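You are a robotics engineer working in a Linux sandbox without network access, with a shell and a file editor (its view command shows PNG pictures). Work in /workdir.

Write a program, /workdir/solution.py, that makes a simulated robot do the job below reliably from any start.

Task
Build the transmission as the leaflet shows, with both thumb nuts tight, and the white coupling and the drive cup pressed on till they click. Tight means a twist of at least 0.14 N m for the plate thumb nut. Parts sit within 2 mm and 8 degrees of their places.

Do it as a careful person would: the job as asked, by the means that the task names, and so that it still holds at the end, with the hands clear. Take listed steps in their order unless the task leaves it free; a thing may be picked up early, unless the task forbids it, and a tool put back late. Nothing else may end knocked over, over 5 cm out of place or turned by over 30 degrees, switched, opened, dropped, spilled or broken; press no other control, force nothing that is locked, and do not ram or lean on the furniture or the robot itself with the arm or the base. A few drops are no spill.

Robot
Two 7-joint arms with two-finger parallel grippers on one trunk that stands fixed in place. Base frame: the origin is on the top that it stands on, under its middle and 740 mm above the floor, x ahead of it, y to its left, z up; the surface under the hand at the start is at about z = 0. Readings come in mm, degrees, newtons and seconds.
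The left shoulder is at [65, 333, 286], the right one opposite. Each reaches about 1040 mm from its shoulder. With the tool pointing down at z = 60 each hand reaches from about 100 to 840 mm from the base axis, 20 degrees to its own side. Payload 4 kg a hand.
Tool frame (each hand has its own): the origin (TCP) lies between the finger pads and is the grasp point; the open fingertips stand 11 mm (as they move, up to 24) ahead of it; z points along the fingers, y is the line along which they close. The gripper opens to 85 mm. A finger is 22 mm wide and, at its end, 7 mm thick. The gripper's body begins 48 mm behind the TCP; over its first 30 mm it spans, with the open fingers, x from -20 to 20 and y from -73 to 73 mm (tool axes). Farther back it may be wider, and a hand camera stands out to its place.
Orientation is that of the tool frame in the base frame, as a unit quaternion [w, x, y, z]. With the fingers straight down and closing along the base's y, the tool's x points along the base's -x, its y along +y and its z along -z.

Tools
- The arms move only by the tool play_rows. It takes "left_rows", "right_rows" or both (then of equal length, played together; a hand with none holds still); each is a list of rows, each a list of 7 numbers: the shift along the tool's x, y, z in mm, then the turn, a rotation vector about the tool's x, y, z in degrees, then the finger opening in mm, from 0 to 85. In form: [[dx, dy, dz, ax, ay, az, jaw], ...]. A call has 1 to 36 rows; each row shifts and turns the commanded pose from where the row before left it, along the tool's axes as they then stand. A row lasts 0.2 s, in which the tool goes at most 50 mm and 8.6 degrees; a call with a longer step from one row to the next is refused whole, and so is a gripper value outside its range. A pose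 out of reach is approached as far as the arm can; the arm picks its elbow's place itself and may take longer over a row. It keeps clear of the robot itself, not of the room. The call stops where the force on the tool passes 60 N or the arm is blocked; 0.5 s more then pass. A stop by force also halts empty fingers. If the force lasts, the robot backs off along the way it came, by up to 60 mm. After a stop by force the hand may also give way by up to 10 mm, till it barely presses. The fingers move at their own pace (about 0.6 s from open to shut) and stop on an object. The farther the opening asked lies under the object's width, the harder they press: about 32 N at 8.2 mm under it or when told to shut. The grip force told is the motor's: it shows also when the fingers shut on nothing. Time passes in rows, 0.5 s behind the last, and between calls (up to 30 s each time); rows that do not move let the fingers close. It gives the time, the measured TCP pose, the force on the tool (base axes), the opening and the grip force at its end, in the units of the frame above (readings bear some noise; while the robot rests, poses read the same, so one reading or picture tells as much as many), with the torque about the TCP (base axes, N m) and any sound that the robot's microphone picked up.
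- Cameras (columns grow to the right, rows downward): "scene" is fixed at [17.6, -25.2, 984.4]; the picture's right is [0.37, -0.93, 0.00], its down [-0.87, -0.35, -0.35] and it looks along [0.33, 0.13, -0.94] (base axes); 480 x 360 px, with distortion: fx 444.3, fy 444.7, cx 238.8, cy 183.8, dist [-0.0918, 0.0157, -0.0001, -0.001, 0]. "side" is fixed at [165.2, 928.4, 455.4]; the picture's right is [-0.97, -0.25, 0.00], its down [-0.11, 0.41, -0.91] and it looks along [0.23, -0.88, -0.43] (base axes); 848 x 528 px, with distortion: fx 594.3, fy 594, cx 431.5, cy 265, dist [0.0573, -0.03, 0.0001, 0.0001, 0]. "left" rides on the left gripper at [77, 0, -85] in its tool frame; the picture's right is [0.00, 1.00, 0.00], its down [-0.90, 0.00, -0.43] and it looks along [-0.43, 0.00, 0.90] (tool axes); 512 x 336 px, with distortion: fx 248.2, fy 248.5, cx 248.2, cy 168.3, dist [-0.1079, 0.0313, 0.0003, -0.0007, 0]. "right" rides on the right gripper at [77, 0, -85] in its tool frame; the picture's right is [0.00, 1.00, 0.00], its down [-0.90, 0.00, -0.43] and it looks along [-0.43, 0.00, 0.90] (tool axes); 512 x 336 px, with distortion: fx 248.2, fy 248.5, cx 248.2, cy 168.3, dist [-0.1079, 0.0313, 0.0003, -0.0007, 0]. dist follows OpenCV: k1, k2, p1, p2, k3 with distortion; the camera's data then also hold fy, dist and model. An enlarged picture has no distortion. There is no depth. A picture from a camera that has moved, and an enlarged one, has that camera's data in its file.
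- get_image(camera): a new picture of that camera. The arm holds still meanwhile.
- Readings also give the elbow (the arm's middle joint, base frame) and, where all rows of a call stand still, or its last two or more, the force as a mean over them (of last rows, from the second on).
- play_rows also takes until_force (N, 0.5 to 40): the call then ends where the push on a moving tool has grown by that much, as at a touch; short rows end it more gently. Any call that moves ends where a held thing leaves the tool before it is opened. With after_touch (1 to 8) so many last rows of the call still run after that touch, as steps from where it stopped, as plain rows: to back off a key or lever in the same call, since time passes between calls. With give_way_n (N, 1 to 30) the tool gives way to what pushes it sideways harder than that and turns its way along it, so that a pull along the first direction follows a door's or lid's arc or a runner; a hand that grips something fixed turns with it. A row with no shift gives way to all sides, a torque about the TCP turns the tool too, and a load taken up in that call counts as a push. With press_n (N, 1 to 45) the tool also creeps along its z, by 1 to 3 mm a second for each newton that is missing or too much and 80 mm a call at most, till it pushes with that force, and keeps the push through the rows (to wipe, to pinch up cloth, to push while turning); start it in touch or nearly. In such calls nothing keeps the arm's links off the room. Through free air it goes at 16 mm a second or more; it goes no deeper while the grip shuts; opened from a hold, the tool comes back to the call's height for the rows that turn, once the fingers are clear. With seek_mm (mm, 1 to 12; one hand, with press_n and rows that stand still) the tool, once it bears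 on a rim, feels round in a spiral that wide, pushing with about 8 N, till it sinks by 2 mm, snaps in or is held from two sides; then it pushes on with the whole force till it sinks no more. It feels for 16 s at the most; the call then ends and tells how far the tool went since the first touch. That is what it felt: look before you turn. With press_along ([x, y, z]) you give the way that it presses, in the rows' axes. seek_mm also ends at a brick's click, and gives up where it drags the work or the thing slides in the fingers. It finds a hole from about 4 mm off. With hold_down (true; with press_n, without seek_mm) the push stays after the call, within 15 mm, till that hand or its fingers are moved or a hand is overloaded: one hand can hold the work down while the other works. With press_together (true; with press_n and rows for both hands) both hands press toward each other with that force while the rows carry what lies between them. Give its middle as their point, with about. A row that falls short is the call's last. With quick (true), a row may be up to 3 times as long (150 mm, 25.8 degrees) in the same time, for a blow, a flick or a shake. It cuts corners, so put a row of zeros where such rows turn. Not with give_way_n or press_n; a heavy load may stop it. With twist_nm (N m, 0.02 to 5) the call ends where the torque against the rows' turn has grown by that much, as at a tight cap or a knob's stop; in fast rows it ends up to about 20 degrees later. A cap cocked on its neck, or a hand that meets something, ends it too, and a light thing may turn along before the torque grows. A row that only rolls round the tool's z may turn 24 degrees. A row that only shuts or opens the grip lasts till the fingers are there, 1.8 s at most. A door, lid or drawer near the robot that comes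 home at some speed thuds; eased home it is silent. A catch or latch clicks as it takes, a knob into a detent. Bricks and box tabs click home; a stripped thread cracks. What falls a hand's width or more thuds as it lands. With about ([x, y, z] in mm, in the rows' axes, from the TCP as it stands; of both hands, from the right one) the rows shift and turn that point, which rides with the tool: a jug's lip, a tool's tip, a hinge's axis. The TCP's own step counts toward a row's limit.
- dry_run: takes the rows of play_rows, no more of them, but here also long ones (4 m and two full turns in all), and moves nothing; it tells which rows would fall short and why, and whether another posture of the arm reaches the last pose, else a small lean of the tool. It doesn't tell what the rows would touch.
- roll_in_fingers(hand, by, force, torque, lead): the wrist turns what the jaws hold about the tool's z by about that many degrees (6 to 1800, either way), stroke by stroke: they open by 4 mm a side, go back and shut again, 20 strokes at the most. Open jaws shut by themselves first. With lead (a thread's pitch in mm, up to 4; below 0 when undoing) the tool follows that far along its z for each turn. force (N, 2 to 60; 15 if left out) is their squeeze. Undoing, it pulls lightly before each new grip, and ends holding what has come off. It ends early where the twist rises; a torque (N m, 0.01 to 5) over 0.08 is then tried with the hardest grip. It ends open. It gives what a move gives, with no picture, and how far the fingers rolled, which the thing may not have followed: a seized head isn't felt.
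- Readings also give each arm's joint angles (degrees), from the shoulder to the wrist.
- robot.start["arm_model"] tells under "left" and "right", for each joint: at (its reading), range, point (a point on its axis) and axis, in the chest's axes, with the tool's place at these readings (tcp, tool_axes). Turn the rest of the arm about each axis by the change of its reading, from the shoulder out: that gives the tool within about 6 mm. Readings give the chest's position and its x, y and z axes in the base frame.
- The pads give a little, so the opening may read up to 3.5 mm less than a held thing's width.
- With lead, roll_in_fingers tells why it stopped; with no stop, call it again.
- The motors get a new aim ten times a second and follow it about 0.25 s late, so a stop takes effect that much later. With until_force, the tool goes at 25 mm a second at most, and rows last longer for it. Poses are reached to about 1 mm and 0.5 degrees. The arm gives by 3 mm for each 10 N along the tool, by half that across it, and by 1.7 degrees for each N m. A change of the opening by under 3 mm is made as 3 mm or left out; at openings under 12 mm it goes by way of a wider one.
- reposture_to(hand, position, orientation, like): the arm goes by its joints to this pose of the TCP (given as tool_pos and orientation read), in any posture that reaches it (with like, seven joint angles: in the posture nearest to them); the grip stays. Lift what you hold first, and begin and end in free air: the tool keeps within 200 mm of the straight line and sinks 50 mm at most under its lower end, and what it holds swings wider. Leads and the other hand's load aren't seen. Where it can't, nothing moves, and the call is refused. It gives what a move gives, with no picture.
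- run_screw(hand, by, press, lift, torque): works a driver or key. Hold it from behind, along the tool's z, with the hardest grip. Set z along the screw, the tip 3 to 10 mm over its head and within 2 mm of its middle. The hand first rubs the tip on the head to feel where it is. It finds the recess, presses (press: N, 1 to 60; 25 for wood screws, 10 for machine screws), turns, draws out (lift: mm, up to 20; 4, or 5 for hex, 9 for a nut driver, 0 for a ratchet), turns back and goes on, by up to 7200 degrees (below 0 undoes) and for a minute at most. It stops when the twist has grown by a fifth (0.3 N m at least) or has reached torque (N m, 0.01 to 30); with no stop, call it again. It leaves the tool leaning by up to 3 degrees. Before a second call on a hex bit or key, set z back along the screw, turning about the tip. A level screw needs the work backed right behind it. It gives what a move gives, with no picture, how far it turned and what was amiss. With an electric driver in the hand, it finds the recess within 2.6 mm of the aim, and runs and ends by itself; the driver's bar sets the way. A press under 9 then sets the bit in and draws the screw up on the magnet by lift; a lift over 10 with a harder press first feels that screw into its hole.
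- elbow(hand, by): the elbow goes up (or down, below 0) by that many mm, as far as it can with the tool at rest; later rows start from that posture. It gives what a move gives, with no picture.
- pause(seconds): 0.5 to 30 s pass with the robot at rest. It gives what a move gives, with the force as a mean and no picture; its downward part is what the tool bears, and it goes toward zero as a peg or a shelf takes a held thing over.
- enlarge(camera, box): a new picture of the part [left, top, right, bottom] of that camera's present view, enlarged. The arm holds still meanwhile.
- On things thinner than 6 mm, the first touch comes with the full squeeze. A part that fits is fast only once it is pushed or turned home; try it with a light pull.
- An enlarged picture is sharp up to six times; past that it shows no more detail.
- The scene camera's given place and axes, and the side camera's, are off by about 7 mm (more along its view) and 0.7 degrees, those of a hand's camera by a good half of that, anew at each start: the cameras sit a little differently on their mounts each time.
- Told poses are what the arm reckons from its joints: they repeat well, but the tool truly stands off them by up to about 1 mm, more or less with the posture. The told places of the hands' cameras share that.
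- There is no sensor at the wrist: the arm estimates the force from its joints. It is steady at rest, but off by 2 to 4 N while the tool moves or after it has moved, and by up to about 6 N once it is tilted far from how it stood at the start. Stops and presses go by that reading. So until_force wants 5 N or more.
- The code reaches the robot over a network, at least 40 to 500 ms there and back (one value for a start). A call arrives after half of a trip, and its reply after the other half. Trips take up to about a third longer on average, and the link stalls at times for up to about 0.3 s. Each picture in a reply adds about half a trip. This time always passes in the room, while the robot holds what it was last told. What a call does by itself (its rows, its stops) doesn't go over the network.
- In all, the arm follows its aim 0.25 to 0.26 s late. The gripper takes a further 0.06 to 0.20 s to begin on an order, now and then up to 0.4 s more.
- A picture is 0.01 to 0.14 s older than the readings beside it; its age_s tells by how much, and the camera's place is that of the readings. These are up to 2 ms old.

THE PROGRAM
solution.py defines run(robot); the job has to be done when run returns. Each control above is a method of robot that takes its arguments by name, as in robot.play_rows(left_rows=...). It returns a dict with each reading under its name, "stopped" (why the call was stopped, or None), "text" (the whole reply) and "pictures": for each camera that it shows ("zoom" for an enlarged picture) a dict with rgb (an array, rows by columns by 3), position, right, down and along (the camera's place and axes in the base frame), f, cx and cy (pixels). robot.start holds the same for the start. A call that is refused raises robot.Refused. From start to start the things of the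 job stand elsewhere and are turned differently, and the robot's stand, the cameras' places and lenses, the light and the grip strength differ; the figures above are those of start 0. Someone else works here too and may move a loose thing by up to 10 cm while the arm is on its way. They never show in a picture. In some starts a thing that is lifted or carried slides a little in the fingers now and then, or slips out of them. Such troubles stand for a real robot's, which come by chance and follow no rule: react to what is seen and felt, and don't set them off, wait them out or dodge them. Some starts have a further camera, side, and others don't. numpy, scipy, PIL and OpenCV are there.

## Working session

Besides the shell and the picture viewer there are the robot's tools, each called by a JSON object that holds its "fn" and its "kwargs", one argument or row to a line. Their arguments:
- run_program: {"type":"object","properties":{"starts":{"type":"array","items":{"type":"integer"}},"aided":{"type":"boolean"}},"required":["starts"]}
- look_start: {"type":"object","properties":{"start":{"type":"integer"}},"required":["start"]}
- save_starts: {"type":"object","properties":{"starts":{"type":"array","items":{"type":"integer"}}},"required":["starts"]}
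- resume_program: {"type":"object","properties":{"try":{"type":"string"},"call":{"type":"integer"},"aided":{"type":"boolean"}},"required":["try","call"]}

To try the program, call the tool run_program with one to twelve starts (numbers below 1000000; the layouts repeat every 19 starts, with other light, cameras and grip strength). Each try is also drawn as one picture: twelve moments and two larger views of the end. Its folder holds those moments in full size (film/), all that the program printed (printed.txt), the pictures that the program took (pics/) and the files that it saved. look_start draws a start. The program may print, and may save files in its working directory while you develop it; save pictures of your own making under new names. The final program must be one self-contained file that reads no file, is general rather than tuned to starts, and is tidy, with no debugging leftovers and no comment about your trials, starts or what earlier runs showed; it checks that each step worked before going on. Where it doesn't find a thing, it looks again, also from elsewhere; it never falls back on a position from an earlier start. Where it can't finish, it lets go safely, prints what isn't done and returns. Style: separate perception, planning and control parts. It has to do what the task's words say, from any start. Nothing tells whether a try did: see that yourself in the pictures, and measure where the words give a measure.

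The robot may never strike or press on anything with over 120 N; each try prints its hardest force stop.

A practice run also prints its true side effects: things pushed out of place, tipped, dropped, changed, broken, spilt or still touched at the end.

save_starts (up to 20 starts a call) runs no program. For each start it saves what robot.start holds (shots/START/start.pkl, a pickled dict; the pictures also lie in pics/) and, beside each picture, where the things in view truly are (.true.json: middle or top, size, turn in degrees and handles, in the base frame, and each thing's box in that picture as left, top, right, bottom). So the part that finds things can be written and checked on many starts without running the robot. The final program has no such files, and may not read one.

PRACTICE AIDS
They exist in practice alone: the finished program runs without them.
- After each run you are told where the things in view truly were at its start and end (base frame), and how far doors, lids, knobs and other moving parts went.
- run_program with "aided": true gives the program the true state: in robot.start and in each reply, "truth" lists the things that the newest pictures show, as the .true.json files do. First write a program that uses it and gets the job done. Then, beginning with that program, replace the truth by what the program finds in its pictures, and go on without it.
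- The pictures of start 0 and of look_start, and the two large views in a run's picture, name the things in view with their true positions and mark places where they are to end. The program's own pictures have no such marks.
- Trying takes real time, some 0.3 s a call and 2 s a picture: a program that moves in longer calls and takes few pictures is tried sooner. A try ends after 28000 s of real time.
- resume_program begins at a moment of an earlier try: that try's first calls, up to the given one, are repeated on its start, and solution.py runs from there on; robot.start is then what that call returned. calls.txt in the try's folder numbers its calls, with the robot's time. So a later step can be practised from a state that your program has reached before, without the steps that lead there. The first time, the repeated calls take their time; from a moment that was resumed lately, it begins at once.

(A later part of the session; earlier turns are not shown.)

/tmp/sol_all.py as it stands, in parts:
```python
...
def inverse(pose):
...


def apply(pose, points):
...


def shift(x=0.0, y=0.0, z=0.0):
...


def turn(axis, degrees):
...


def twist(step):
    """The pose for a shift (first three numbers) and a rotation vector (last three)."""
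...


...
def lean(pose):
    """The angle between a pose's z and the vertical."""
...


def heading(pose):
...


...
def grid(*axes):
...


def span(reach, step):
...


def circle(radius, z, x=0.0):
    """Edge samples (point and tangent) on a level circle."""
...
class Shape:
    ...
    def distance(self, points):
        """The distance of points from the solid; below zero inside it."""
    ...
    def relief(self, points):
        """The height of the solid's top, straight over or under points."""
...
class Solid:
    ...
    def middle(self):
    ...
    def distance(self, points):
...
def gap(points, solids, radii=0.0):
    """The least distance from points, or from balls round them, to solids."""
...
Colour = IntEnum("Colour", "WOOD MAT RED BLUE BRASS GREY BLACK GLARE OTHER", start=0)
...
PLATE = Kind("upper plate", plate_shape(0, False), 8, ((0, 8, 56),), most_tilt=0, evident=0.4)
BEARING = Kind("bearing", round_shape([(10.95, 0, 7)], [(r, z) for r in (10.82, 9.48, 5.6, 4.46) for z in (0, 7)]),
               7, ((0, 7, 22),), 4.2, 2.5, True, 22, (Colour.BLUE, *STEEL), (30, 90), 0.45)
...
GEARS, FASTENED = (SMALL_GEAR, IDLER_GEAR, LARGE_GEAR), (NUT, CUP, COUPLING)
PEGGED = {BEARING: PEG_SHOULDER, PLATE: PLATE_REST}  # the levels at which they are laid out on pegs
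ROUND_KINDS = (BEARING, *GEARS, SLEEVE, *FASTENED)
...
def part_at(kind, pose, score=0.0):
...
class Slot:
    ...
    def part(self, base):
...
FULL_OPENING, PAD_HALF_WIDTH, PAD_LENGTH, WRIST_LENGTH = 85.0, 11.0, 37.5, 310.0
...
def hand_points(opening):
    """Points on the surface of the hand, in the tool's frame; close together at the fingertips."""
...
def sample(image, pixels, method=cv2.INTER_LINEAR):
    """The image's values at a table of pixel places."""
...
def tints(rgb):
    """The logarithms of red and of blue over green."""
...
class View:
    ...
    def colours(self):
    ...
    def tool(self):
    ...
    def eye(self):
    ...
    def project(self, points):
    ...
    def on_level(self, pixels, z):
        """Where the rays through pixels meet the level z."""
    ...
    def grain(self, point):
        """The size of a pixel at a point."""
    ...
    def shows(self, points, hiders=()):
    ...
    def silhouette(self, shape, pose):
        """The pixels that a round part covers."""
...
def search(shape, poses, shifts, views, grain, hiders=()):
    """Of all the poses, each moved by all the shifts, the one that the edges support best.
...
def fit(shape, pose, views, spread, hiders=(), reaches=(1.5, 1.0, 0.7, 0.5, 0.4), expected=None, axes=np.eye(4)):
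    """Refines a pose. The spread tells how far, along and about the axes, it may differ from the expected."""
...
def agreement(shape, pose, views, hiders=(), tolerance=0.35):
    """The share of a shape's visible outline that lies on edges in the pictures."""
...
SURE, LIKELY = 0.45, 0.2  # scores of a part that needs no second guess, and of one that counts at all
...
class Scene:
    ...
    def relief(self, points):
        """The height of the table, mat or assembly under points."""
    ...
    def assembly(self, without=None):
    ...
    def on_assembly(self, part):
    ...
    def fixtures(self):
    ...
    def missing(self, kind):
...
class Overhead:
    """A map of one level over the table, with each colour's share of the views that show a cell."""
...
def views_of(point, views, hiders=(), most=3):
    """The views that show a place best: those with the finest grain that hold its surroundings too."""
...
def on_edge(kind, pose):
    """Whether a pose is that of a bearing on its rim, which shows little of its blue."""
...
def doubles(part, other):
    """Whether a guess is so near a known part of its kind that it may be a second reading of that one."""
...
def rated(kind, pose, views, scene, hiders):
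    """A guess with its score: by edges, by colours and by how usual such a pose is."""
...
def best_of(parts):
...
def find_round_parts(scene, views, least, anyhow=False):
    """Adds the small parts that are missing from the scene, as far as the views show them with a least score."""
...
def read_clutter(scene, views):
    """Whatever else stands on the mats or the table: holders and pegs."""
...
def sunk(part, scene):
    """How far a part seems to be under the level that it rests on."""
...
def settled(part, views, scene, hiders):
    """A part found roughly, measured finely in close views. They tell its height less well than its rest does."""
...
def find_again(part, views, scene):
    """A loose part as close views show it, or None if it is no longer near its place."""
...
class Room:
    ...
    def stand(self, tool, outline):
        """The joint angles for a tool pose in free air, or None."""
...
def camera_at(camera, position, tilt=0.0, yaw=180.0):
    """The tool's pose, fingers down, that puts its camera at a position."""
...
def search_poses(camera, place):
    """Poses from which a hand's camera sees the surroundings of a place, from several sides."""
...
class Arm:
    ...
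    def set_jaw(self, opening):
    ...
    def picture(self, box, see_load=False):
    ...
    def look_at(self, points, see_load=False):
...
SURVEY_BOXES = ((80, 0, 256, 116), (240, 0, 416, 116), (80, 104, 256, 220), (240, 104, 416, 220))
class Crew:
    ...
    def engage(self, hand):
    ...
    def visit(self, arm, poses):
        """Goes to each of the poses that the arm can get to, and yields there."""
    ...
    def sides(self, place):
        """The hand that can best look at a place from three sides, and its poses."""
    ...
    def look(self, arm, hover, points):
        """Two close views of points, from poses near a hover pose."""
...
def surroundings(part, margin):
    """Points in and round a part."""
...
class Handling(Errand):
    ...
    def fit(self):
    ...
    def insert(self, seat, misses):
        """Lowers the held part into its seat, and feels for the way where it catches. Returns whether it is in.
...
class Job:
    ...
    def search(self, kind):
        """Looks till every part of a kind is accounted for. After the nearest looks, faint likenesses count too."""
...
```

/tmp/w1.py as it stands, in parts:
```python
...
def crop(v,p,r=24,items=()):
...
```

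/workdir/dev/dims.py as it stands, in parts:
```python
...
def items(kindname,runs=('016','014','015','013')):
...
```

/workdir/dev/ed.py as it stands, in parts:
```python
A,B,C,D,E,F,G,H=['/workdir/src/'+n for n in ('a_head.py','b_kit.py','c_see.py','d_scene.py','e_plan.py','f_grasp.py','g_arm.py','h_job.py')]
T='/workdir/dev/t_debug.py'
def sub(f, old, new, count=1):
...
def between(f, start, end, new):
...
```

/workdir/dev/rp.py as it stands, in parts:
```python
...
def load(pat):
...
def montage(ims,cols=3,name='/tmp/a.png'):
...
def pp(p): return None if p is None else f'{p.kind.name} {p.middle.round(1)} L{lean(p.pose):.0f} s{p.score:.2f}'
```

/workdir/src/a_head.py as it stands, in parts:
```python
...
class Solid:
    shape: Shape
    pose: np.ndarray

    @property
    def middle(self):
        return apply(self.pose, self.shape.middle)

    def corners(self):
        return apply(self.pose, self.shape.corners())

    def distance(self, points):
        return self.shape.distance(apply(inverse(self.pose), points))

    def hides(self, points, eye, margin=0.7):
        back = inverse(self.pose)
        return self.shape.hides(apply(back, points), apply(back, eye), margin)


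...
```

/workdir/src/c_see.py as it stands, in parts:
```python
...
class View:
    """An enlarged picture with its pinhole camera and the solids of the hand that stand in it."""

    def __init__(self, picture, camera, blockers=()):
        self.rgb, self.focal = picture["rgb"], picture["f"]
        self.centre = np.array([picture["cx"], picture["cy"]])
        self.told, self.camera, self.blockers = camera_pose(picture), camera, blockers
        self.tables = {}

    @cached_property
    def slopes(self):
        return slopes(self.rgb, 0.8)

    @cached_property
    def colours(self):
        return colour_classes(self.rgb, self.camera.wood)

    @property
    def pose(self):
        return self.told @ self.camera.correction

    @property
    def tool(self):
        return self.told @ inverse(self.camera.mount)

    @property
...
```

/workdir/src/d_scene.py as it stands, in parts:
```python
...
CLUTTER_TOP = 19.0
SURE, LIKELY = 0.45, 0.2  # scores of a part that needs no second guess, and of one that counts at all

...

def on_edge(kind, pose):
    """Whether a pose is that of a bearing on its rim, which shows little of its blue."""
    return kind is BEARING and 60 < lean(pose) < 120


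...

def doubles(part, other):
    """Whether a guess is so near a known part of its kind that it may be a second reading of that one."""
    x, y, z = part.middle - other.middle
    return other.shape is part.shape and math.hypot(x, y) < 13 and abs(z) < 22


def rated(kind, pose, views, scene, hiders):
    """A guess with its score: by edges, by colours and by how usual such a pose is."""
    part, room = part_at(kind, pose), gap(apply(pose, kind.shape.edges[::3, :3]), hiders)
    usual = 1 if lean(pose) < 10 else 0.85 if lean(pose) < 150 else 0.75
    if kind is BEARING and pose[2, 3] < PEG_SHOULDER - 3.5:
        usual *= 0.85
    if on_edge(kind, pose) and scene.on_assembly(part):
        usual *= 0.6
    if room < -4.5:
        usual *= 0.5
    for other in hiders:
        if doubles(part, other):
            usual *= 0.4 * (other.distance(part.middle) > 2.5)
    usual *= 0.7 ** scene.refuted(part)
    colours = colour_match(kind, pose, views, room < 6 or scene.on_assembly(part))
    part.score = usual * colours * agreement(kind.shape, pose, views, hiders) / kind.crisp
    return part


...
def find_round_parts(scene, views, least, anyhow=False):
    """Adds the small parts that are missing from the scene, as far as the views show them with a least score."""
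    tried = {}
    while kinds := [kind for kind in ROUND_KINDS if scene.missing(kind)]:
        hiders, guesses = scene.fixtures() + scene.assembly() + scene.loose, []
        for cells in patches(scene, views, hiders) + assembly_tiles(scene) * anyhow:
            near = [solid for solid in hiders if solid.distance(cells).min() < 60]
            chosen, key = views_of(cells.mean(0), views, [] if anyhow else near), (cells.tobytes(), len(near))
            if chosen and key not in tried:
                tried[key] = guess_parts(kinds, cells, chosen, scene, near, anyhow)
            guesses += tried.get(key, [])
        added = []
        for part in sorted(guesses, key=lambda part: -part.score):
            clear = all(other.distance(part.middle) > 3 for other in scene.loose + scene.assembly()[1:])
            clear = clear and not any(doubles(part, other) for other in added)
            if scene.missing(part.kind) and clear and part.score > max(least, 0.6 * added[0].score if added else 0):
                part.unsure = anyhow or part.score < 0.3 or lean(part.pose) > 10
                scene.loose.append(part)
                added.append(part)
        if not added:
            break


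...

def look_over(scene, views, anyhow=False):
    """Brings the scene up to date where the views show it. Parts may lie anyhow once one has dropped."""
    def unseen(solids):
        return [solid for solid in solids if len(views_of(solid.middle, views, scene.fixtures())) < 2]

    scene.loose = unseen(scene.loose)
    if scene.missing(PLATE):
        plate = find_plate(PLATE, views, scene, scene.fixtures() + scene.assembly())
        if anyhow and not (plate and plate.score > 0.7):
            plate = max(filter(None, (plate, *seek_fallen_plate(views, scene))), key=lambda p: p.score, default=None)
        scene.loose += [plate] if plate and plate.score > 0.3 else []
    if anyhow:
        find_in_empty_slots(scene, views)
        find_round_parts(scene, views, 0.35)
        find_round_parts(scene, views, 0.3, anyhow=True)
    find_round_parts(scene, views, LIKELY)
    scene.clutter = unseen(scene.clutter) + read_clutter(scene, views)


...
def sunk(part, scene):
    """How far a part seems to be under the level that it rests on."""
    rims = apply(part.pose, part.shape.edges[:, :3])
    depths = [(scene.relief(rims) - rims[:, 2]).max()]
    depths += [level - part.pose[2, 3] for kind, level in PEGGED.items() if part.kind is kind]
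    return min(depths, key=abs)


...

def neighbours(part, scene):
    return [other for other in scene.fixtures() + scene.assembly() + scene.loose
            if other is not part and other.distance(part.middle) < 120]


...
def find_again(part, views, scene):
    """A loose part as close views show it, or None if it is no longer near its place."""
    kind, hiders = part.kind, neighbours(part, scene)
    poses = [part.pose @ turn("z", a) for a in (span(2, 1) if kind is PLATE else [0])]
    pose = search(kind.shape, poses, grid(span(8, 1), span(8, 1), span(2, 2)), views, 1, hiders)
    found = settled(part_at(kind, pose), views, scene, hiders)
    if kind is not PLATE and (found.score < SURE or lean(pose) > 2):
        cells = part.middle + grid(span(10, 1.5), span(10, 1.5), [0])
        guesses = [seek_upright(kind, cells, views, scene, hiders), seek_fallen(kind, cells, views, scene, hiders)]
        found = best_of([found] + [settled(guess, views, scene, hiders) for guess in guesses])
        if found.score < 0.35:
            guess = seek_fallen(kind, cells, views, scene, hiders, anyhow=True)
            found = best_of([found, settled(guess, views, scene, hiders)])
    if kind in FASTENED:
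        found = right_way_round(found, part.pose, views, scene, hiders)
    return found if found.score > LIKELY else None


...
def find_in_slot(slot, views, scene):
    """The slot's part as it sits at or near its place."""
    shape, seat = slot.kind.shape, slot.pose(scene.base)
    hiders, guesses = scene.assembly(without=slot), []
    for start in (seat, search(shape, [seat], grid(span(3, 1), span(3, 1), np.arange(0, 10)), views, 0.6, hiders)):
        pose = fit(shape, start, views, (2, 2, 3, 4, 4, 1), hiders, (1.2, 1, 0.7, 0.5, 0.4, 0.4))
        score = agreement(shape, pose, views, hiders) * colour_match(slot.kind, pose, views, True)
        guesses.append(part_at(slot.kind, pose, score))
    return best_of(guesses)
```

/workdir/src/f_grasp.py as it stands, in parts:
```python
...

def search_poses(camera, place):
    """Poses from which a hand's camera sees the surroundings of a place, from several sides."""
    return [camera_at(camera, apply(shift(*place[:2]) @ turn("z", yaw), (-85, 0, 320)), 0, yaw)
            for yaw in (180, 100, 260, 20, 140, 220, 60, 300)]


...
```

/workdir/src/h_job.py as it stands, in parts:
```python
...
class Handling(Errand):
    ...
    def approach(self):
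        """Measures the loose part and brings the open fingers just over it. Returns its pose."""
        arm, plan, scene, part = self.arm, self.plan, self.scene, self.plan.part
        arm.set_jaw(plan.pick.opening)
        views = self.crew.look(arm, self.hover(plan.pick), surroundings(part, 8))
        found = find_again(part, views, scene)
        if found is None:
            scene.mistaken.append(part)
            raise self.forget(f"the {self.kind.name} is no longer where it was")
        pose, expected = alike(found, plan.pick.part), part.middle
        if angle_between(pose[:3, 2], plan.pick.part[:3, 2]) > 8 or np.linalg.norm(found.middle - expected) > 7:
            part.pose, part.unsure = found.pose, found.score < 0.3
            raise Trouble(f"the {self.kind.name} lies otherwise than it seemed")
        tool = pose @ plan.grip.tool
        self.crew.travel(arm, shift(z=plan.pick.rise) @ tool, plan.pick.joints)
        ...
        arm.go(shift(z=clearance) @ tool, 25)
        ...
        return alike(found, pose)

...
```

View /tmp/a.png

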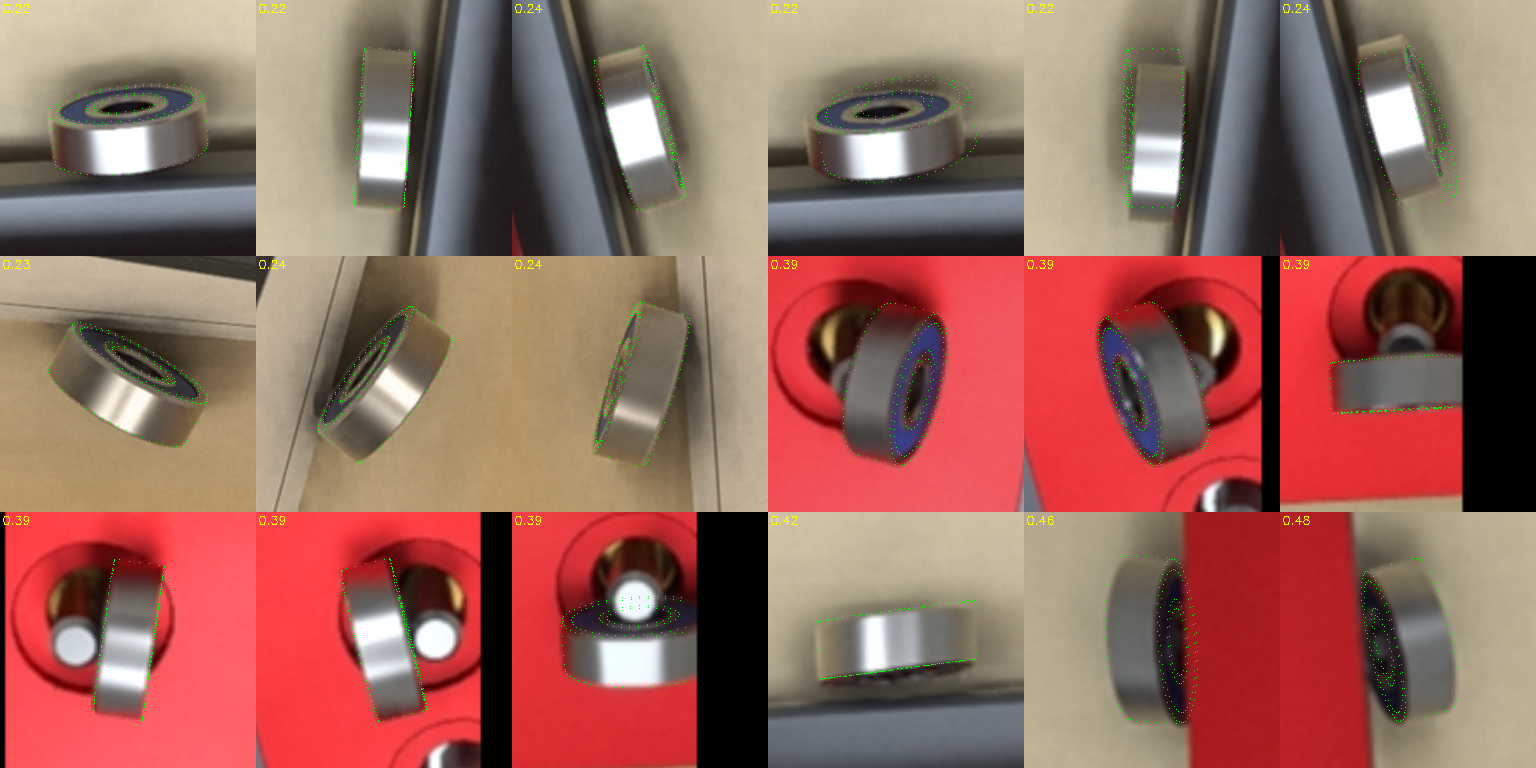

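```bash
cd /workdir/dev; cat ed.py; cp -r ../src /tmp/src_v5; cat > /tmp/e1.py <<'E'
import sys; sys.path.insert(0,'/workdir/dev')
from ed import *
sub(C,'''    @property
    def pose(self):
        return self.told @ self.camera.correction
''','''    @cached_property
    def bluish(self):
        """The pixels that may show a bearing's seal, also in shade or at a glancing angle."""
        return np.uint8((tints(self.rgb)[..., 1] - self.camera.wood[1] > 0.38) & (self.colours != Colour.MAT))

    @property
    def pose(self):
        return self.told @ self.camera.correction
''')
s=open(D).read()
a=s.index('def on_edge(kind, pose):'); b=s.index('def doubles(part, other):')
s=s[:a]+'''def seal_share(pose, view, hiders):
    """How much blue a view shows where a bearing turns its seal to it."""
    face = BEARING.height * (apply(inverse(pose), view.eye)[2] > 0)
    points = apply(pose, circle(7.5, face)[:, :3])
    shown = view.shows(points, hiders)
    return sample(view.bluish, view.project(points)[None], cv2.INTER_NEAREST)[0][shown].sum() / max(shown.sum(), 15)


def colour_match(kind, pose, views, hiders, crowded):
    """How well a part's silhouette holds its colours and, unless it is crowded, stands out from the table."""
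    if kind is PLATE:
        return 1.0
    fitting, own, apart = [], [], []
    for view in views:
        covered = view.silhouette(kind.shape, pose)
        size = 2 * max(1, round(1.2 / view.grain(pose[:3, 3]))) + 1
        grown = cv2.dilate(covered, np.ones((size, size)))
        inside = view.colours[covered > 0]
        outside = view.colours[cv2.dilate(grown, np.ones((size, size))) > grown]
        if len(inside) > 50 and len(outside):
            fitting.append(np.isin(inside, (*kind.colours, Colour.GLARE)).mean())
            own.append((inside == kind.colours[0]).mean() + 0.4 * (inside == Colour.GLARE).mean())
            apart.append(max(np.isin(outside, (Colour.WOOD, Colour.MAT, Colour.RED)).mean(), 0.7 * crowded))
    if not own:
        return 0.0
    if kind is BEARING:
        proof = min(0.4 + 1.2 * max(seal_share(pose, view, hiders) for view in views), 1)
    else:
        proof = min(0.6 + 1.6 * max(own), 1)
    return np.mean(fitting) * proof * (0.3 + 0.7 * np.mean(apart))


'''+s[b:]
open(D,'w').write(s)
sub(D,'''    if on_edge(kind, pose) and scene.on_assembly(part):
        usual *= 0.6
''','')
sub(D,'colour_match(kind, pose, views, room < 6 or','colour_match(kind, pose, views, hiders, room < 6 or')
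sub(D,'colour_match(slot.kind, pose, views, True)','colour_match(slot.kind, pose, views, hiders, True)')
sub(D,'''def look_over(scene, views, anyhow=False):
    """Brings the scene up to date where the views show it. Parts may lie anyhow once one has dropped."""
    def unseen(solids):
        return [solid for solid in solids if len(views_of(solid.middle, views, scene.fixtures())) < 2]

    scene.loose = unseen(scene.loose)
''','''def stays(part, views, scene):
    """Whether the views bear a known part out where it was."""
    chosen, hiders = views_of(part.middle, views, scene.fixtures()), neighbours(part, scene)
    pose = search(part.shape, [part.pose], grid(span(3, 1), span(3, 1), [0]), chosen, 1.2, hiders)
    pose = fit(part.shape, pose, chosen, (2, 2, 1, 0.3, 0.3, 0.5), hiders, (1.5, 1, 0.7))
    return rated(part.kind, pose, chosen, scene, hiders).score > (SURE if lean(pose) < 10 else FAIR)


def look_over(scene, views, anyhow=False):
    """Brings the scene up to date where the views show it. Parts may lie anyhow once one has dropped."""
    def unseen(solid):
        return len(views_of(solid.middle, views, scene.fixtures())) < 2

    scene.loose = [part for part in scene.loose if unseen(part) or part.kind is not PLATE and stays(part, views, scene)]
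''')
sub(D,'scene.clutter = unseen(scene.clutter) + read_clutter(scene, views)','scene.clutter = [*filter(unseen, scene.clutter), *read_clutter(scene, views)]')
sub(D,'SURE, LIKELY = 0.45, 0.2  # scores of a part that needs no second guess, and of one that counts at all',
 'SURE, FAIR, LIKELY = 0.45, 0.3, 0.2  # scores of a part that needs no second guess, no close look, or counts at all')
sub(D,'part.unsure = anyhow or part.score < 0.3 or','part.unsure = anyhow or part.score < FAIR or')
sub(D,'find_round_parts(scene, views, 0.3, anyhow=True)','find_round_parts(scene, views, FAIR, anyhow=True)')
sub(D,'if plate and plate.score > 0.3 else','if plate and plate.score > FAIR else')
sub(H,'found.pose, found.score < 0.3','found.pose, found.score < FAIR')
# polish
sub(D,'''def neighbours(part, scene):''','''def polished(part, views, scene, hiders):
    """A fallen part, or a better reading of it a little beside. Its coarse outline may fit in several places."""
    pivot, shifts = shift(*part.middle), grid(span(3.5, 0.5), span(3.5, 0.5), span(1.5, 0.75))
    poses = [pivot @ twist((0, 0, 0, *angles)) @ inverse(pivot) @ part.pose for angles in grid(*[span(5, 5)] * 3)]
    pose = search(part.shape, poses, shifts, views, 0.5, hiders)
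    return best_of([part, settled(part_at(part.kind, pose), views, scene, hiders)])


def neighbours(part, scene):''')
sub(D,'''    if kind in FASTENED:
        found = right_way_round''','''        if lean(found.pose) > 10:
            found = polished(found, views, scene, hiders)
    if kind in FASTENED:
        found = right_way_round''')
# oblique close-ups
sub(F,'''def search_poses(camera, place):
    """Poses from which a hand's camera sees the surroundings of a place, from several sides."""
    return [camera_at(camera, apply(shift(*place[:2]) @ turn("z", yaw), (-85, 0, 320)), 0, yaw)
''','''def poses_round(camera, place, away, height):
    """Poses from which a hand's camera sees a place, from several sides."""
    return [camera_at(camera, apply(shift(*place[:2]) @ turn("z", yaw), (away, 0, height)), 0, yaw)
''')
E
sed -n 1,12p /tmp/e1.py >/dev/null; grep -n "search_poses" -r ../src *.py; python3 - <<'E'
import sys; sys.path.insert(0,'/workdir/dev')
from rp import *
views,args=load('022_start100/d003'); print([ (v.eye.round(), v.tool[:3,3].round()) for v in views])
E
```

```text
A,B,C,D,E,F,G,H=['/workdir/src/'+n for n in ('a_head.py','b_kit.py','c_see.py','d_scene.py','e_plan.py','f_grasp.py','g_arm.py','h_job.py')]
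T='/workdir/dev/t_debug.py'
def sub(f, old, new, count=1):
    s=open(f).read()
    assert old in s, (f, old)
    open(f,'w').write(s.replace(old,new,count))
def between(f, start, end, new):
    s=open(f).read(); a=s.index(start); b=s.index(end,a+1) if end else len(s)
    open(f,'w').write(s[:a]+new+s[b:])
../src/g_arm.py:225:            room, poses = self.room(hand), search_poses(arm.camera, place)
../src/f_grasp.py:139:def search_poses(camera, place):
[(array([457., -23., 321.]), array([378., -22., 235.])), (array([ 384., -108.,  322.]), array([372., -31., 236.])), (array([386.,  63., 321.]), array([372., -14., 236.]))]
```

```bash
cd /workdir/dev; export OMP_NUM_THREADS=1 OPENBLAS_NUM_THREADS=1; cat >> /tmp/e1.py <<'E'
between(G,'    def survey(self, hand, poses):','    def look(self, arm, hover, points):','''    def tour(self, hand, poses):
        """Takes an open hand through poses, and yields its arm at each."""
        arm = self.engage(hand)
        arm.set_jaw(FULL_OPENING)
        return (arm for _ in self.visit(arm, poses))

    def survey(self, hand, poses):
        return [arm.picture(box) for arm in self.tour(hand, poses) for box in SURVEY_BOXES]

    def sides(self, place, away, height):
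        """The hand that can best look at a place from three sides, and its poses."""
        choices = {}
        for hand, arm in self.arms.items():
            room, poses = self.room(hand), poses_round(arm.camera, place, away, height)
            choices[hand] = [pose for pose in poses if room.stand(pose, hand_points(FULL_OPENING)) is not None][:3]
        return max(choices.items(), key=lambda choice: (len(choice[1]), choice[0] == self.busy))

    def survey_round(self, place):
        return self.survey(*self.sides(place, 85, 320))

    def close_up(self, points):
        place = points.mean(0)
        return [arm.look_at(points) for arm in self.tour(*self.sides(place, 120, 230 + place[2]))]

''')
sub(F,'(away, 0, height)','(-away, 0, height)')
sub(H,'''            if views := self.crew.close_up(surroundings(part, 14)):''','''            if views := self.crew.close_up(surroundings(part, 14)):''')
sub(H,'''        scene.awkward.append(part.middle)
        if not again:
''','''        scene.awkward.append(part.middle)
        if not again:
            part.unsure = True
''')
E
python3 /tmp/e1.py; python3 /tmp/w2.py | grep -v "L0 s0.[78]"
```

```text
89
T 059/d097 [193.3 325.5 17.6] L0 s0.54 ag 0.56 c0.91 n37 b1.00 k0.0 g0.0 | c0.90 n37 b1.00 k0.0 g0.0
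- 1100/d028 [369.3 -22.1 10.9] L88 s0.43 ag 0.66 c0.24 n37 b0.00 k0.8 g0.0 | c0.01 n37 b0.00 k0.4 g0.0 | c0.05 n37 b0.00 k0.0 g0.0
- 1101/d086 [295.8 211.9 17.2] L2 s0.85 ag 0.83 c1.00 n37 b1.00 k0.0 g0.0 | c0.93 n37 b1.00 k0.0 g0.0
- 1101/d193 [498.3 198.7 10.7] L89 s0.42 ag 0.72 c0.21 n37 b0.00 k0.8 g0.0 | c0.16 n37 b0.00 k0.5 g0.0 | c0.11 n37 b0.00 k0.0 g0.0
- 1101/d195 [438.6 443.1 17.8] L91 s0.28 ag 0.36 c0.01 n37 b1.00 k0.0 g0.0 | c0.26 n37 b0.35 k0.0 g0.0 | c0.27 n37 b0.89 k0.0 g0.0
- 1106/d130 [337.1 -44.7 61.3] L4 s0.40 ag 0.56 c0.96 n37 b0.95 k0.1 g0.0 | c0.94 n32 b1.00 k0.0 g0.0 | c0.96 n32 b1.00 k0.0 g0.0
T 2100/d003 [369.4 -22.2 11. ] L88 s0.44 ag 0.67 c0.25 n37 b0.00 k0.8 g0.0 | c0.01 n37 b0.00 k0.3 g0.0 | c0.05 n37 b0.00 k0.0 g0.0
T 2100/d025 [369.2 -22.1 10.5] L88 s0.37 ag 0.65 c0.24 n37 b0.00 k0.9 g0.0 | c0.01 n37 b0.00 k0.3 g0.0 | c0.05 n37 b0.00 k0.0 g0.0
- 2100/d043 [391.2 390.5 18.2] L87 s0.24 ag 0.34 c0.00 n37 b0.00 k0.0 g0.0 | c0.24 n37 b0.35 k0.0 g0.0 | c0.31 n37 b0.76 k0.0 g0.0
- 2100/d044 [417.3 395.2 18.6] L92 s0.25 ag 0.29 c0.01 n37 b1.00 k0.0 g0.0 | c0.27 n37 b1.00 k0.0 g0.0 | c0.29 n37 b0.43 k0.0 g0.0
T 2100/d061 [368.7 -20.8 13.5] L91 s0.29 ag 0.58 c0.26 n37 b0.00 k0.9 g0.0 | c0.01 n37 b0.00 k0.4 g0.0 | c0.06 n37 b0.00 k0.1 g0.0
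```

```bash
cd /workdir/dev; export OMP_NUM_THREADS=1 OPENBLAS_NUM_THREADS=1; cat > /tmp/w4.py <<'E'
import sys,re; sys.path.insert(0,'/workdir/dev'); sys.path.insert(0,'/tmp')
from rp import *
from w1 import crop
ims=[]
for n in sys.argv[1:]:
    views,args=load(n)
    part,scene=args[0],args[1]
    part=min(scene.loose,key=lambda p:np.linalg.norm(p.middle-part.middle)); t=time.time()
    r=find_again(part,views,scene); hid=neighbours(part,scene)
    print(n,pp(part),'->',pp(r),r and f'ag {agreement(r.shape,r.pose,views,hid):.2f} sunk {sunk(r,scene):.1f} {time.time()-t:.1f}s', 'edges',scene.left,scene.right,scene.far)
    r=r or part
    ims+=[crop(v,r.middle,max(22,r.shape.size*1.3),[(r.shape,r.pose)]) for v in views]+[np.zeros((256,256,3),np.uint8)]*(3-len(views))
montage(ims,6)
E
python3 /tmp/w4.py 021_start101/d195 022_start100/d043 022_start100/d044 022_start100/d061
```

```text
021_start101/d195 bearing [438.  436.   19.8] L51 s0.32 -> bearing [438.6 443.1  17.8] L91 s0.28 ag 0.36 sunk 0.1 1.6s edges 640.0 -572.0 648.0
022_start100/d043 bearing [388.9 387.3  15.8] L54 s0.25 -> bearing [391.2 390.5  18.2] L87 s0.24 ag 0.34 sunk -0.2 1.6s edges 590.0 -622.0 646.0
022_start100/d044 bearing [411.6 388.7  15.6] L56 s0.25 -> bearing [417.3 395.2  18.6] L92 s0.25 ag 0.29 sunk -0.7 1.7s edges 590.0 -622.0 646.0
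022_start100/d061 bearing [368.9 -21.5  11.8] L85 s0.23 -> bearing [368.7 -20.8  13.5] L91 s0.29 ag 0.58 sunk 0.4 2.3s edges 590.0 -622.0 646.0
```

View /tmp/a.png

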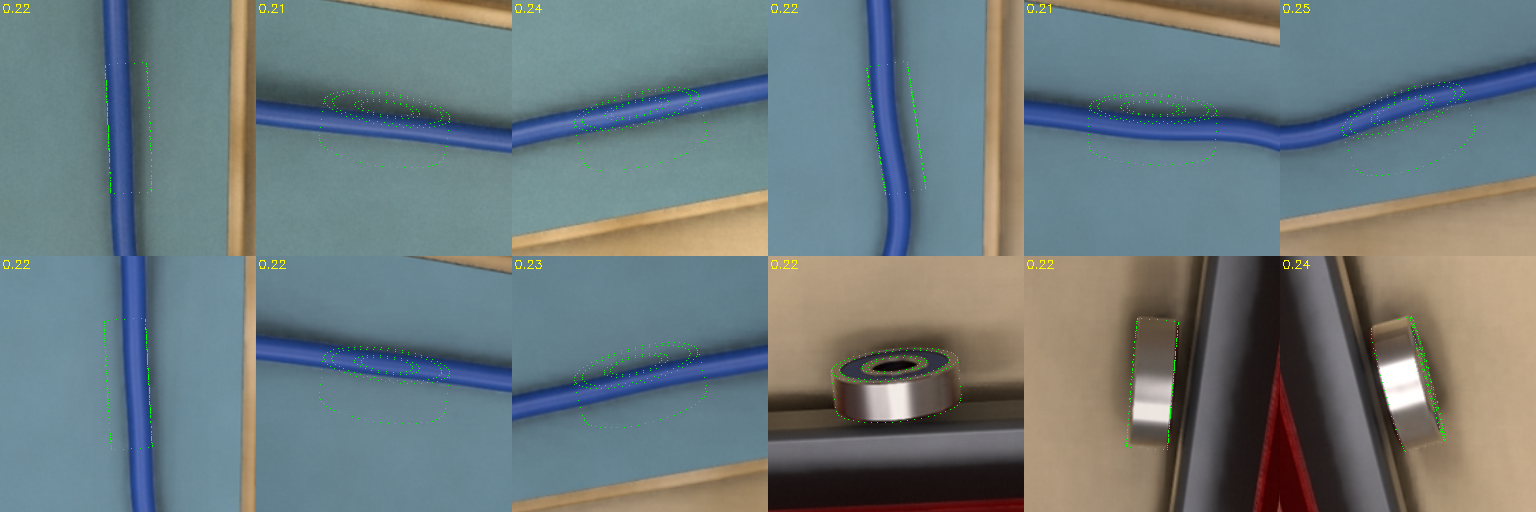

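```bash
cd /workdir/dev; export OMP_NUM_THREADS=1 OPENBLAS_NUM_THREADS=1; cat > /tmp/w5.py <<'E'
import sys,re; sys.path.insert(0,'/workdir/dev'); sys.path.insert(0,'/tmp')
from rp import *
for n in ('021_start101/d195','022_start100/d043'):
    views,args=load(n); scene=args[1]
    for l in scene.leads: print(n,l.middle.round(),(l.shape.high-l.shape.low).round(),round(heading(l.pose)), l.distance(args[0].middle).round(1))
    for l in scene.mats: print('  mat',l.middle.round(),(l.shape.high-l.shape.low).round(),round(heading(l.pose)))
views,args=load('022_start100/d011')
ch=Overhead(views,args[0].fixtures())
im=np.zeros(ch.seen.shape+(3,),np.float32); n=np.zeros(ch.seen.shape)
for v in views:
    sh=v.shows(ch.cells.reshape(-1,3)).reshape(ch.seen.shape); c=sample(v.rgb,v.project(ch.cells))
    im[sh]=c[sh]
im=im.astype(np.uint8)
for l in args[0].leads+args[0].clutter:
    d=l.distance(ch.cells*(1,1,0)+(0,0,1)); im[(d<0)&(d>-2)]=(255,0,255) if l in args[0].leads else (0,255,0)
cv2.imwrite('/tmp/a.png',cv2.resize(im[::-1,::-1],None,fx=2,fy=2)[...,::-1])
E
python3 /tmp/w5.py
```

```text
021_start101/d195 [427. 562.   4.] [196.  74.  29.] 180 89.0
021_start101/d195 [ 428. -411.    4.] [194.  72.  29.] 180 811.0
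021_start101/d195 [430. 469.   4.] [190.  72.  29.] 180 0.8
  mat [327. 270.  -2.] [249. 199.  17.] 0
  mat [ 328. -202.   -2.] [247. 199.  17.] 180
  mat [427. 512.  -2.] [229. 179.  17.] 0
  mat [ 428. -409.   -2.] [227. 109.  17.] 0
022_start100/d043 [427. 510.   4.] [196.  74.  29.] 180 85.7
022_start100/d043 [ 428. -462.    4.] [198.  74.  29.] 180 812.3
022_start100/d043 [429. 419.   4.] [192.  72.  29.] 180 -3.2
  mat [311. 223.  -2.] [250. 200.  17.] 3
  mat [427. 462.  -2.] [229. 179.  17.] 0
  mat [ 297. -252.   -2.] [199. 185.  17.] 90
  mat [ 429. -460.   -2.] [229. 107.  17.] 0
```

View /tmp/a.png

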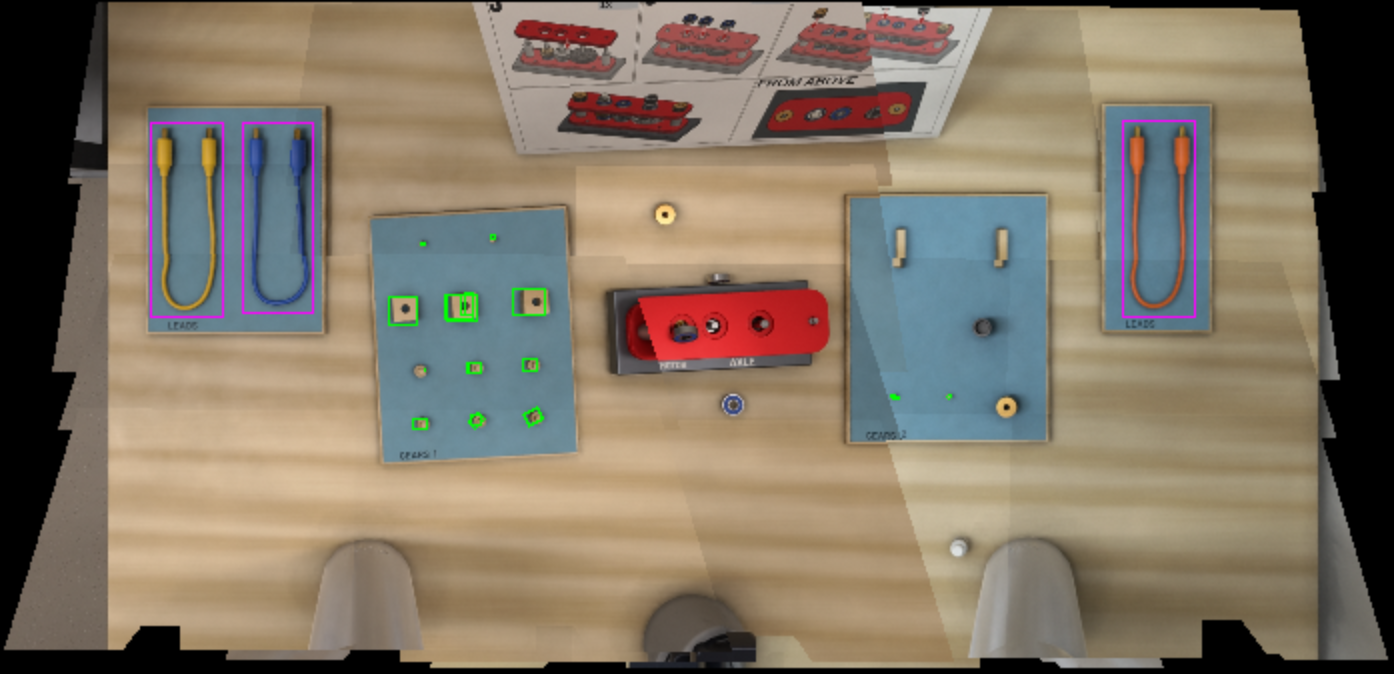

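```bash
cd /workdir/dev; export OMP_NUM_THREADS=1 OPENBLAS_NUM_THREADS=1; cat > /tmp/e2.py <<'E'
import sys; sys.path.insert(0,'/workdir/dev')
from ed import *
sub(D,'''    if room < -4.5:
''','''    if room < -4.5 or gap(part.middle[None], scene.leads) < 5:
''')
sub(D,'for kind, level in PEGGED.items() if part.kind is kind]','for kind, level in PEGGED.items() if part.kind is kind and lean(part.pose) < 20]')
sub(D,'''    depths = [(scene.relief(rims) - rims[:, 2]).max()]
''','''    depths = [np.percentile(scene.relief(rims) - rims[:, 2], 100)]
''') if 0 else None
E
python3 /tmp/e2.py; cat > /tmp/w6.py <<'E'
import sys,re; sys.path.insert(0,'/workdir/dev')
from rp import *
from multiprocessing import Pool
def f(a):
    n,line=a
    views,args=load(n); scene=args[0]; t=time.time()
    old=list(scene.loose)
    look_over(scene,views,True)
    new=[p for p in scene.loose if p not in old]; gone=[p for p in old if p not in scene.loose]
    return f"{n[4:]} {time.time()-t:.0f}s miss {[k.name for k in (*ROUND_KINDS,PLATE) if scene.missing(k)]} NEW {'; '.join(pp(p) for p in new)} GONE {'; '.join(pp(p) for p in gone)}\n     was {line}"
jobs=[]
for pat in sys.argv[1:]:
    run,sel=pat.split(':') if ':' in pat else (pat,'')
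    for fn in sorted(glob.glob(f'/workdir/runs/{run}/printed.txt')):
        ls=[l for l in open(fn) if '  over d' in l and 'd003' not in l and re.search(sel,l)]
        for l in ls: jobs.append((fn.split('/')[-2]+'/'+re.search(r'over (d\d+) ',l)[1],l[l.index('missing')+8:].strip()))
print(len(jobs),flush=True)
for r in Pool(2).imap(f,jobs): print(re.sub(' +',' ',r),flush=True)
E
timeout 560 python3 /tmp/w6.py '022_start100:d002|d009|d011|d020|d024|d038|d051|d058' '021_start101:d080|d085|d111|d113|d114|d117'
```

```text
14
start100/d002 2s miss [] NEW bearing [243.6 -37.7 3.9] L0 s0.68 GONE 
 was [] new bearing [244. -38. 4.] L0 s0.68 T;
start100/d009 26s miss ['bearing'] NEW GONE bearing [369.4 -22.2 11. ] L88 s0.44
 was ['bearing'] new
start100/d011 48s miss ['bearing'] NEW coupling [ 99.7 -262.2 7.4] L0 s0.42 GONE coupling [ 99.2 -262.1 7.2] L0 s0.43
 was ['bearing'] new
start100/d020 19s miss ['bearing'] NEW bearing [255.1 -42.4 17.5] L0 s0.51 GONE bearing [509. 32.3 13.5] L92 s0.23
 was ['bearing'] new bearing [255. -42. 18.] L0 s0.51 ;
start100/d024 24s miss [] NEW bearing [370.7 -22.1 10.1] L95 s0.31 GONE 
 was [] new bearing [371. -22. 10.] L95 s0.31 T;
start100/d038 27s miss ['bearing'] NEW GONE bearing [370.1 -23.8 10.6] L94 s0.28
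 was ['bearing'] new
start100/d051 20s miss ['bearing'] NEW bearing [254.5 -43.2 17.5] L0 s0.36 GONE bearing [ 514. -176.6 15. ] L74 s0.32
 was ['bearing'] new bearing [255. -43. 18.] L0 s0.36 ;
start100/d058 23s miss ['bearing'] NEW GONE 
 was ['bearing'] new
start101/d080 3s miss [] NEW bearing [240.1 101.7 3.5] L0 s0.71 GONE 
 was [] new bearing [240. 102. 3.] L0 s0.71 ;
start101/d085 25s miss ['bearing'] NEW GONE 
 was [] new bearing [249. 96. 18.] L0 s0.31 ;
start101/d111 42s miss ['bearing'] NEW GONE 
 was ['bearing'] new
start101/d113 5s miss ['bearing'] NEW GONE 
 was ['bearing'] new
start101/d114 10s miss ['bearing'] NEW GONE 
 was [] new bearing [421. -45. 18.] L0 s0.24 ;
start101/d117 13s miss ['bearing'] NEW GONE 
 was [] new bearing [319. 82. 76.] L9 s0.45 ;
```

```bash
cd /workdir/dev; export OMP_NUM_THREADS=1 OPENBLAS_NUM_THREADS=1; cat > /tmp/w7.py <<'E'
import sys,re; sys.path.insert(0,'/workdir/dev'); sys.path.insert(0,'/tmp')
from rp import *
from w1 import crop
def seal_spots(scene,views):
    known=[p for p in scene.loose+scene.assembly() if p.kind is BEARING]
    spots=[]
    for v in views:
        mask=cv2.morphologyEx(v.bluish,cv2.MORPH_CLOSE,np.ones((5,5)))
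        n,lab,st,cen=cv2.connectedComponentsWithStats(cv2.morphologyEx(mask,cv2.MORPH_OPEN,np.ones((2,2))))
        for k in range(1,n):
            if st[k,4]<20: continue
            ray=np.array([v.on_level(cen[k],z) for z in range(90,0,-2)])
            p=ray[np.argmax(ray[:,2]-scene.relief(ray)<8)]
            g=v.grain(p); area=st[k,4]*g*g; size=st[k,2:4].max()*g
            if area<8 or size>30: continue
            if not(scene.right<p[1]<scene.left and p[0]<scene.far): continue
            if gap(ray[ray[:,2]>=p[2]-4],known)<1 or gap(p[None],scene.leads)<3 or not v.shows(p[None],scene.fixtures())[0]: continue
            spots.append((area,p,v,size))
    return sorted(spots,key=lambda s:-s[0])
ims=[]
for n in sys.argv[1:]:
    views,args=load(n); scene=args[0]
    print(n,[pp(p) for p in scene.loose if p.kind is BEARING])
    scene.loose=[p for p in scene.loose if p.kind is not BEARING]
    s=seal_spots(scene,views)
    print('  ',len(s),' '.join(f'{a:.0f}/{z:.0f}{p.round()}' for a,p,v,z in s[:12]).replace('  ',' '))
    ims+=[cv2.resize(crop(v,p),(128,128)) for a,p,v,z in s[:12]]+[np.zeros((128,128,3),np.uint8)]*(12-len(s))
montage(ims,12)
E
python3 /tmp/w7.py 022_start100/d009 022_start100/d011 022_start100/d020 022_start100/d038 022_start100/d040 021_start101/d085 021_start101/d111
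```

```text
022_start100/d009 ['bearing [243.6 -37.7   3.9] L0 s0.68', 'bearing [369.4 -22.2  11. ] L88 s0.44']
   23 209/20[243. -39.  6.] 202/20[243. -37.  6.] 198/20[244. -39.  6.] 91/20[309. 29. 66.] 83/20[309. 23. 66.] 51/18[310. 20. 66.] 22/11[345. 50. 40.] 22/8[346. 28. 40.] 16/11[317. 14. 70.] 16/8[315. 37. 70.] 15/7[346. 40. 38.] 14/6[318. 14. 70.]
022_start100/d011 ['bearing [244.  -37.6   3.8] L0 s0.59']
   26 193/20[241. -37.  6.] 181/20[243. -38.  6.] 178/19[243. -38.  6.] 133/21[309. 28. 66.] 119/20[308. 25. 66.] 113/16[337. 72. 34.] 84/22[314. 76. 22.] 83/15[343. 63. 42.] 69/25[346. -6. 32.] 68/19[348. -46. 34.] 57/12[333. 75. 34.] 39/8[300. 74. 22.]
022_start100/d020 ['bearing [242.2 -37.3   2.8] L0 s0.51', 'bearing [509.   32.3  13.5] L92 s0.23']
   33 223/22[243. -37.  6.] 150/22[349. -11. 36.] 95/20[348. -94. 38.] 77/20[319. 18. 66.] 72/23[ 332. -100.  42.] 56/15[298. -30. 70.] 47/10[320. 33. 66.] 47/14[350. -86. 32.] 45/16[350. -59. 46.] 40/14[348. -13. 38.] 33/9[351. -79. 42.] 32/13[316.  4. 66.]
022_start100/d038 ['bearing [ 515.4 -147.9   11.2] L86 s0.22', 'bearing [370.1 -23.8  10.6] L94 s0.28', 'bearing [243.4 -37.8   3.5] L0 s0.00']
   21 210/20[242. -39.  6.] 203/20[242. -38.  6.] 197/20[243. -39.  6.] 30/15[346. 48. 42.] 23/8[346. 37. 38.] 22/9[346. 52. 44.] 22/7[316. 18. 66.] 21/6[315. 33. 66.] 21/7[316. 20. 66.] 20/7[315. 33. 66.] 19/8[350. -43. 42.] 17/12[347. 24. 36.]
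022_start100/d040 ['bearing [ 515.4 -147.9   11.2] L86 s0.22', 'bearing [242.9 -38.4   3.5] L0 s0.60']
   28 195/20[241. -38.  6.] 181/20[242. -39.  6.] 175/19[242. -38.  6.] 122/19[338. 72. 34.] 100/18[343. 63. 42.] 94/16[302. 74. 30.] 79/24[350. -63. 34.] 73/25[344. 34. 40.] 63/18[346. -3. 32.] 46/16[330. 76. 32.] 46/19[349. -47. 40.] 36/10[311. 76. 22.]
021_start101/d085 ['bearing [240.1 101.7   3.5] L0 s0.71', 'bearing [296.1 212.3  17.3] L0 s0.70']
   17 236/22[240. 101.  6.] 197/21[292. 217. 14.] 183/20[238. 101.  6.] 180/20[239. 103.  6.] 36/15[347. 12. 36.] 30/7[336. 90. 40.] 29/8[349. -4. 40.] 29/8[345. 25. 36.] 16/10[351. -18. 38.] 15/9[ 326. -230.  14.] 15/5[ 214. -134.  14.] 14/5[348.  0. 42.]
021_start101/d111 []
   32 273/21[309. 78. 72.] 237/19[313. 78. 72.] 235/19[312. 89. 72.] 225/19[312. 83. 74.] 222/21[313. 51. 72.] 208/21[312. 55. 72.] 193/20[308. 84. 80.] 193/19[315. 56. 72.] 120/17[318. 53. 72.] 106/21[328. 127. 36.] 102/19[315. -43. 30.] 81/16[339. 66. 42.]
```

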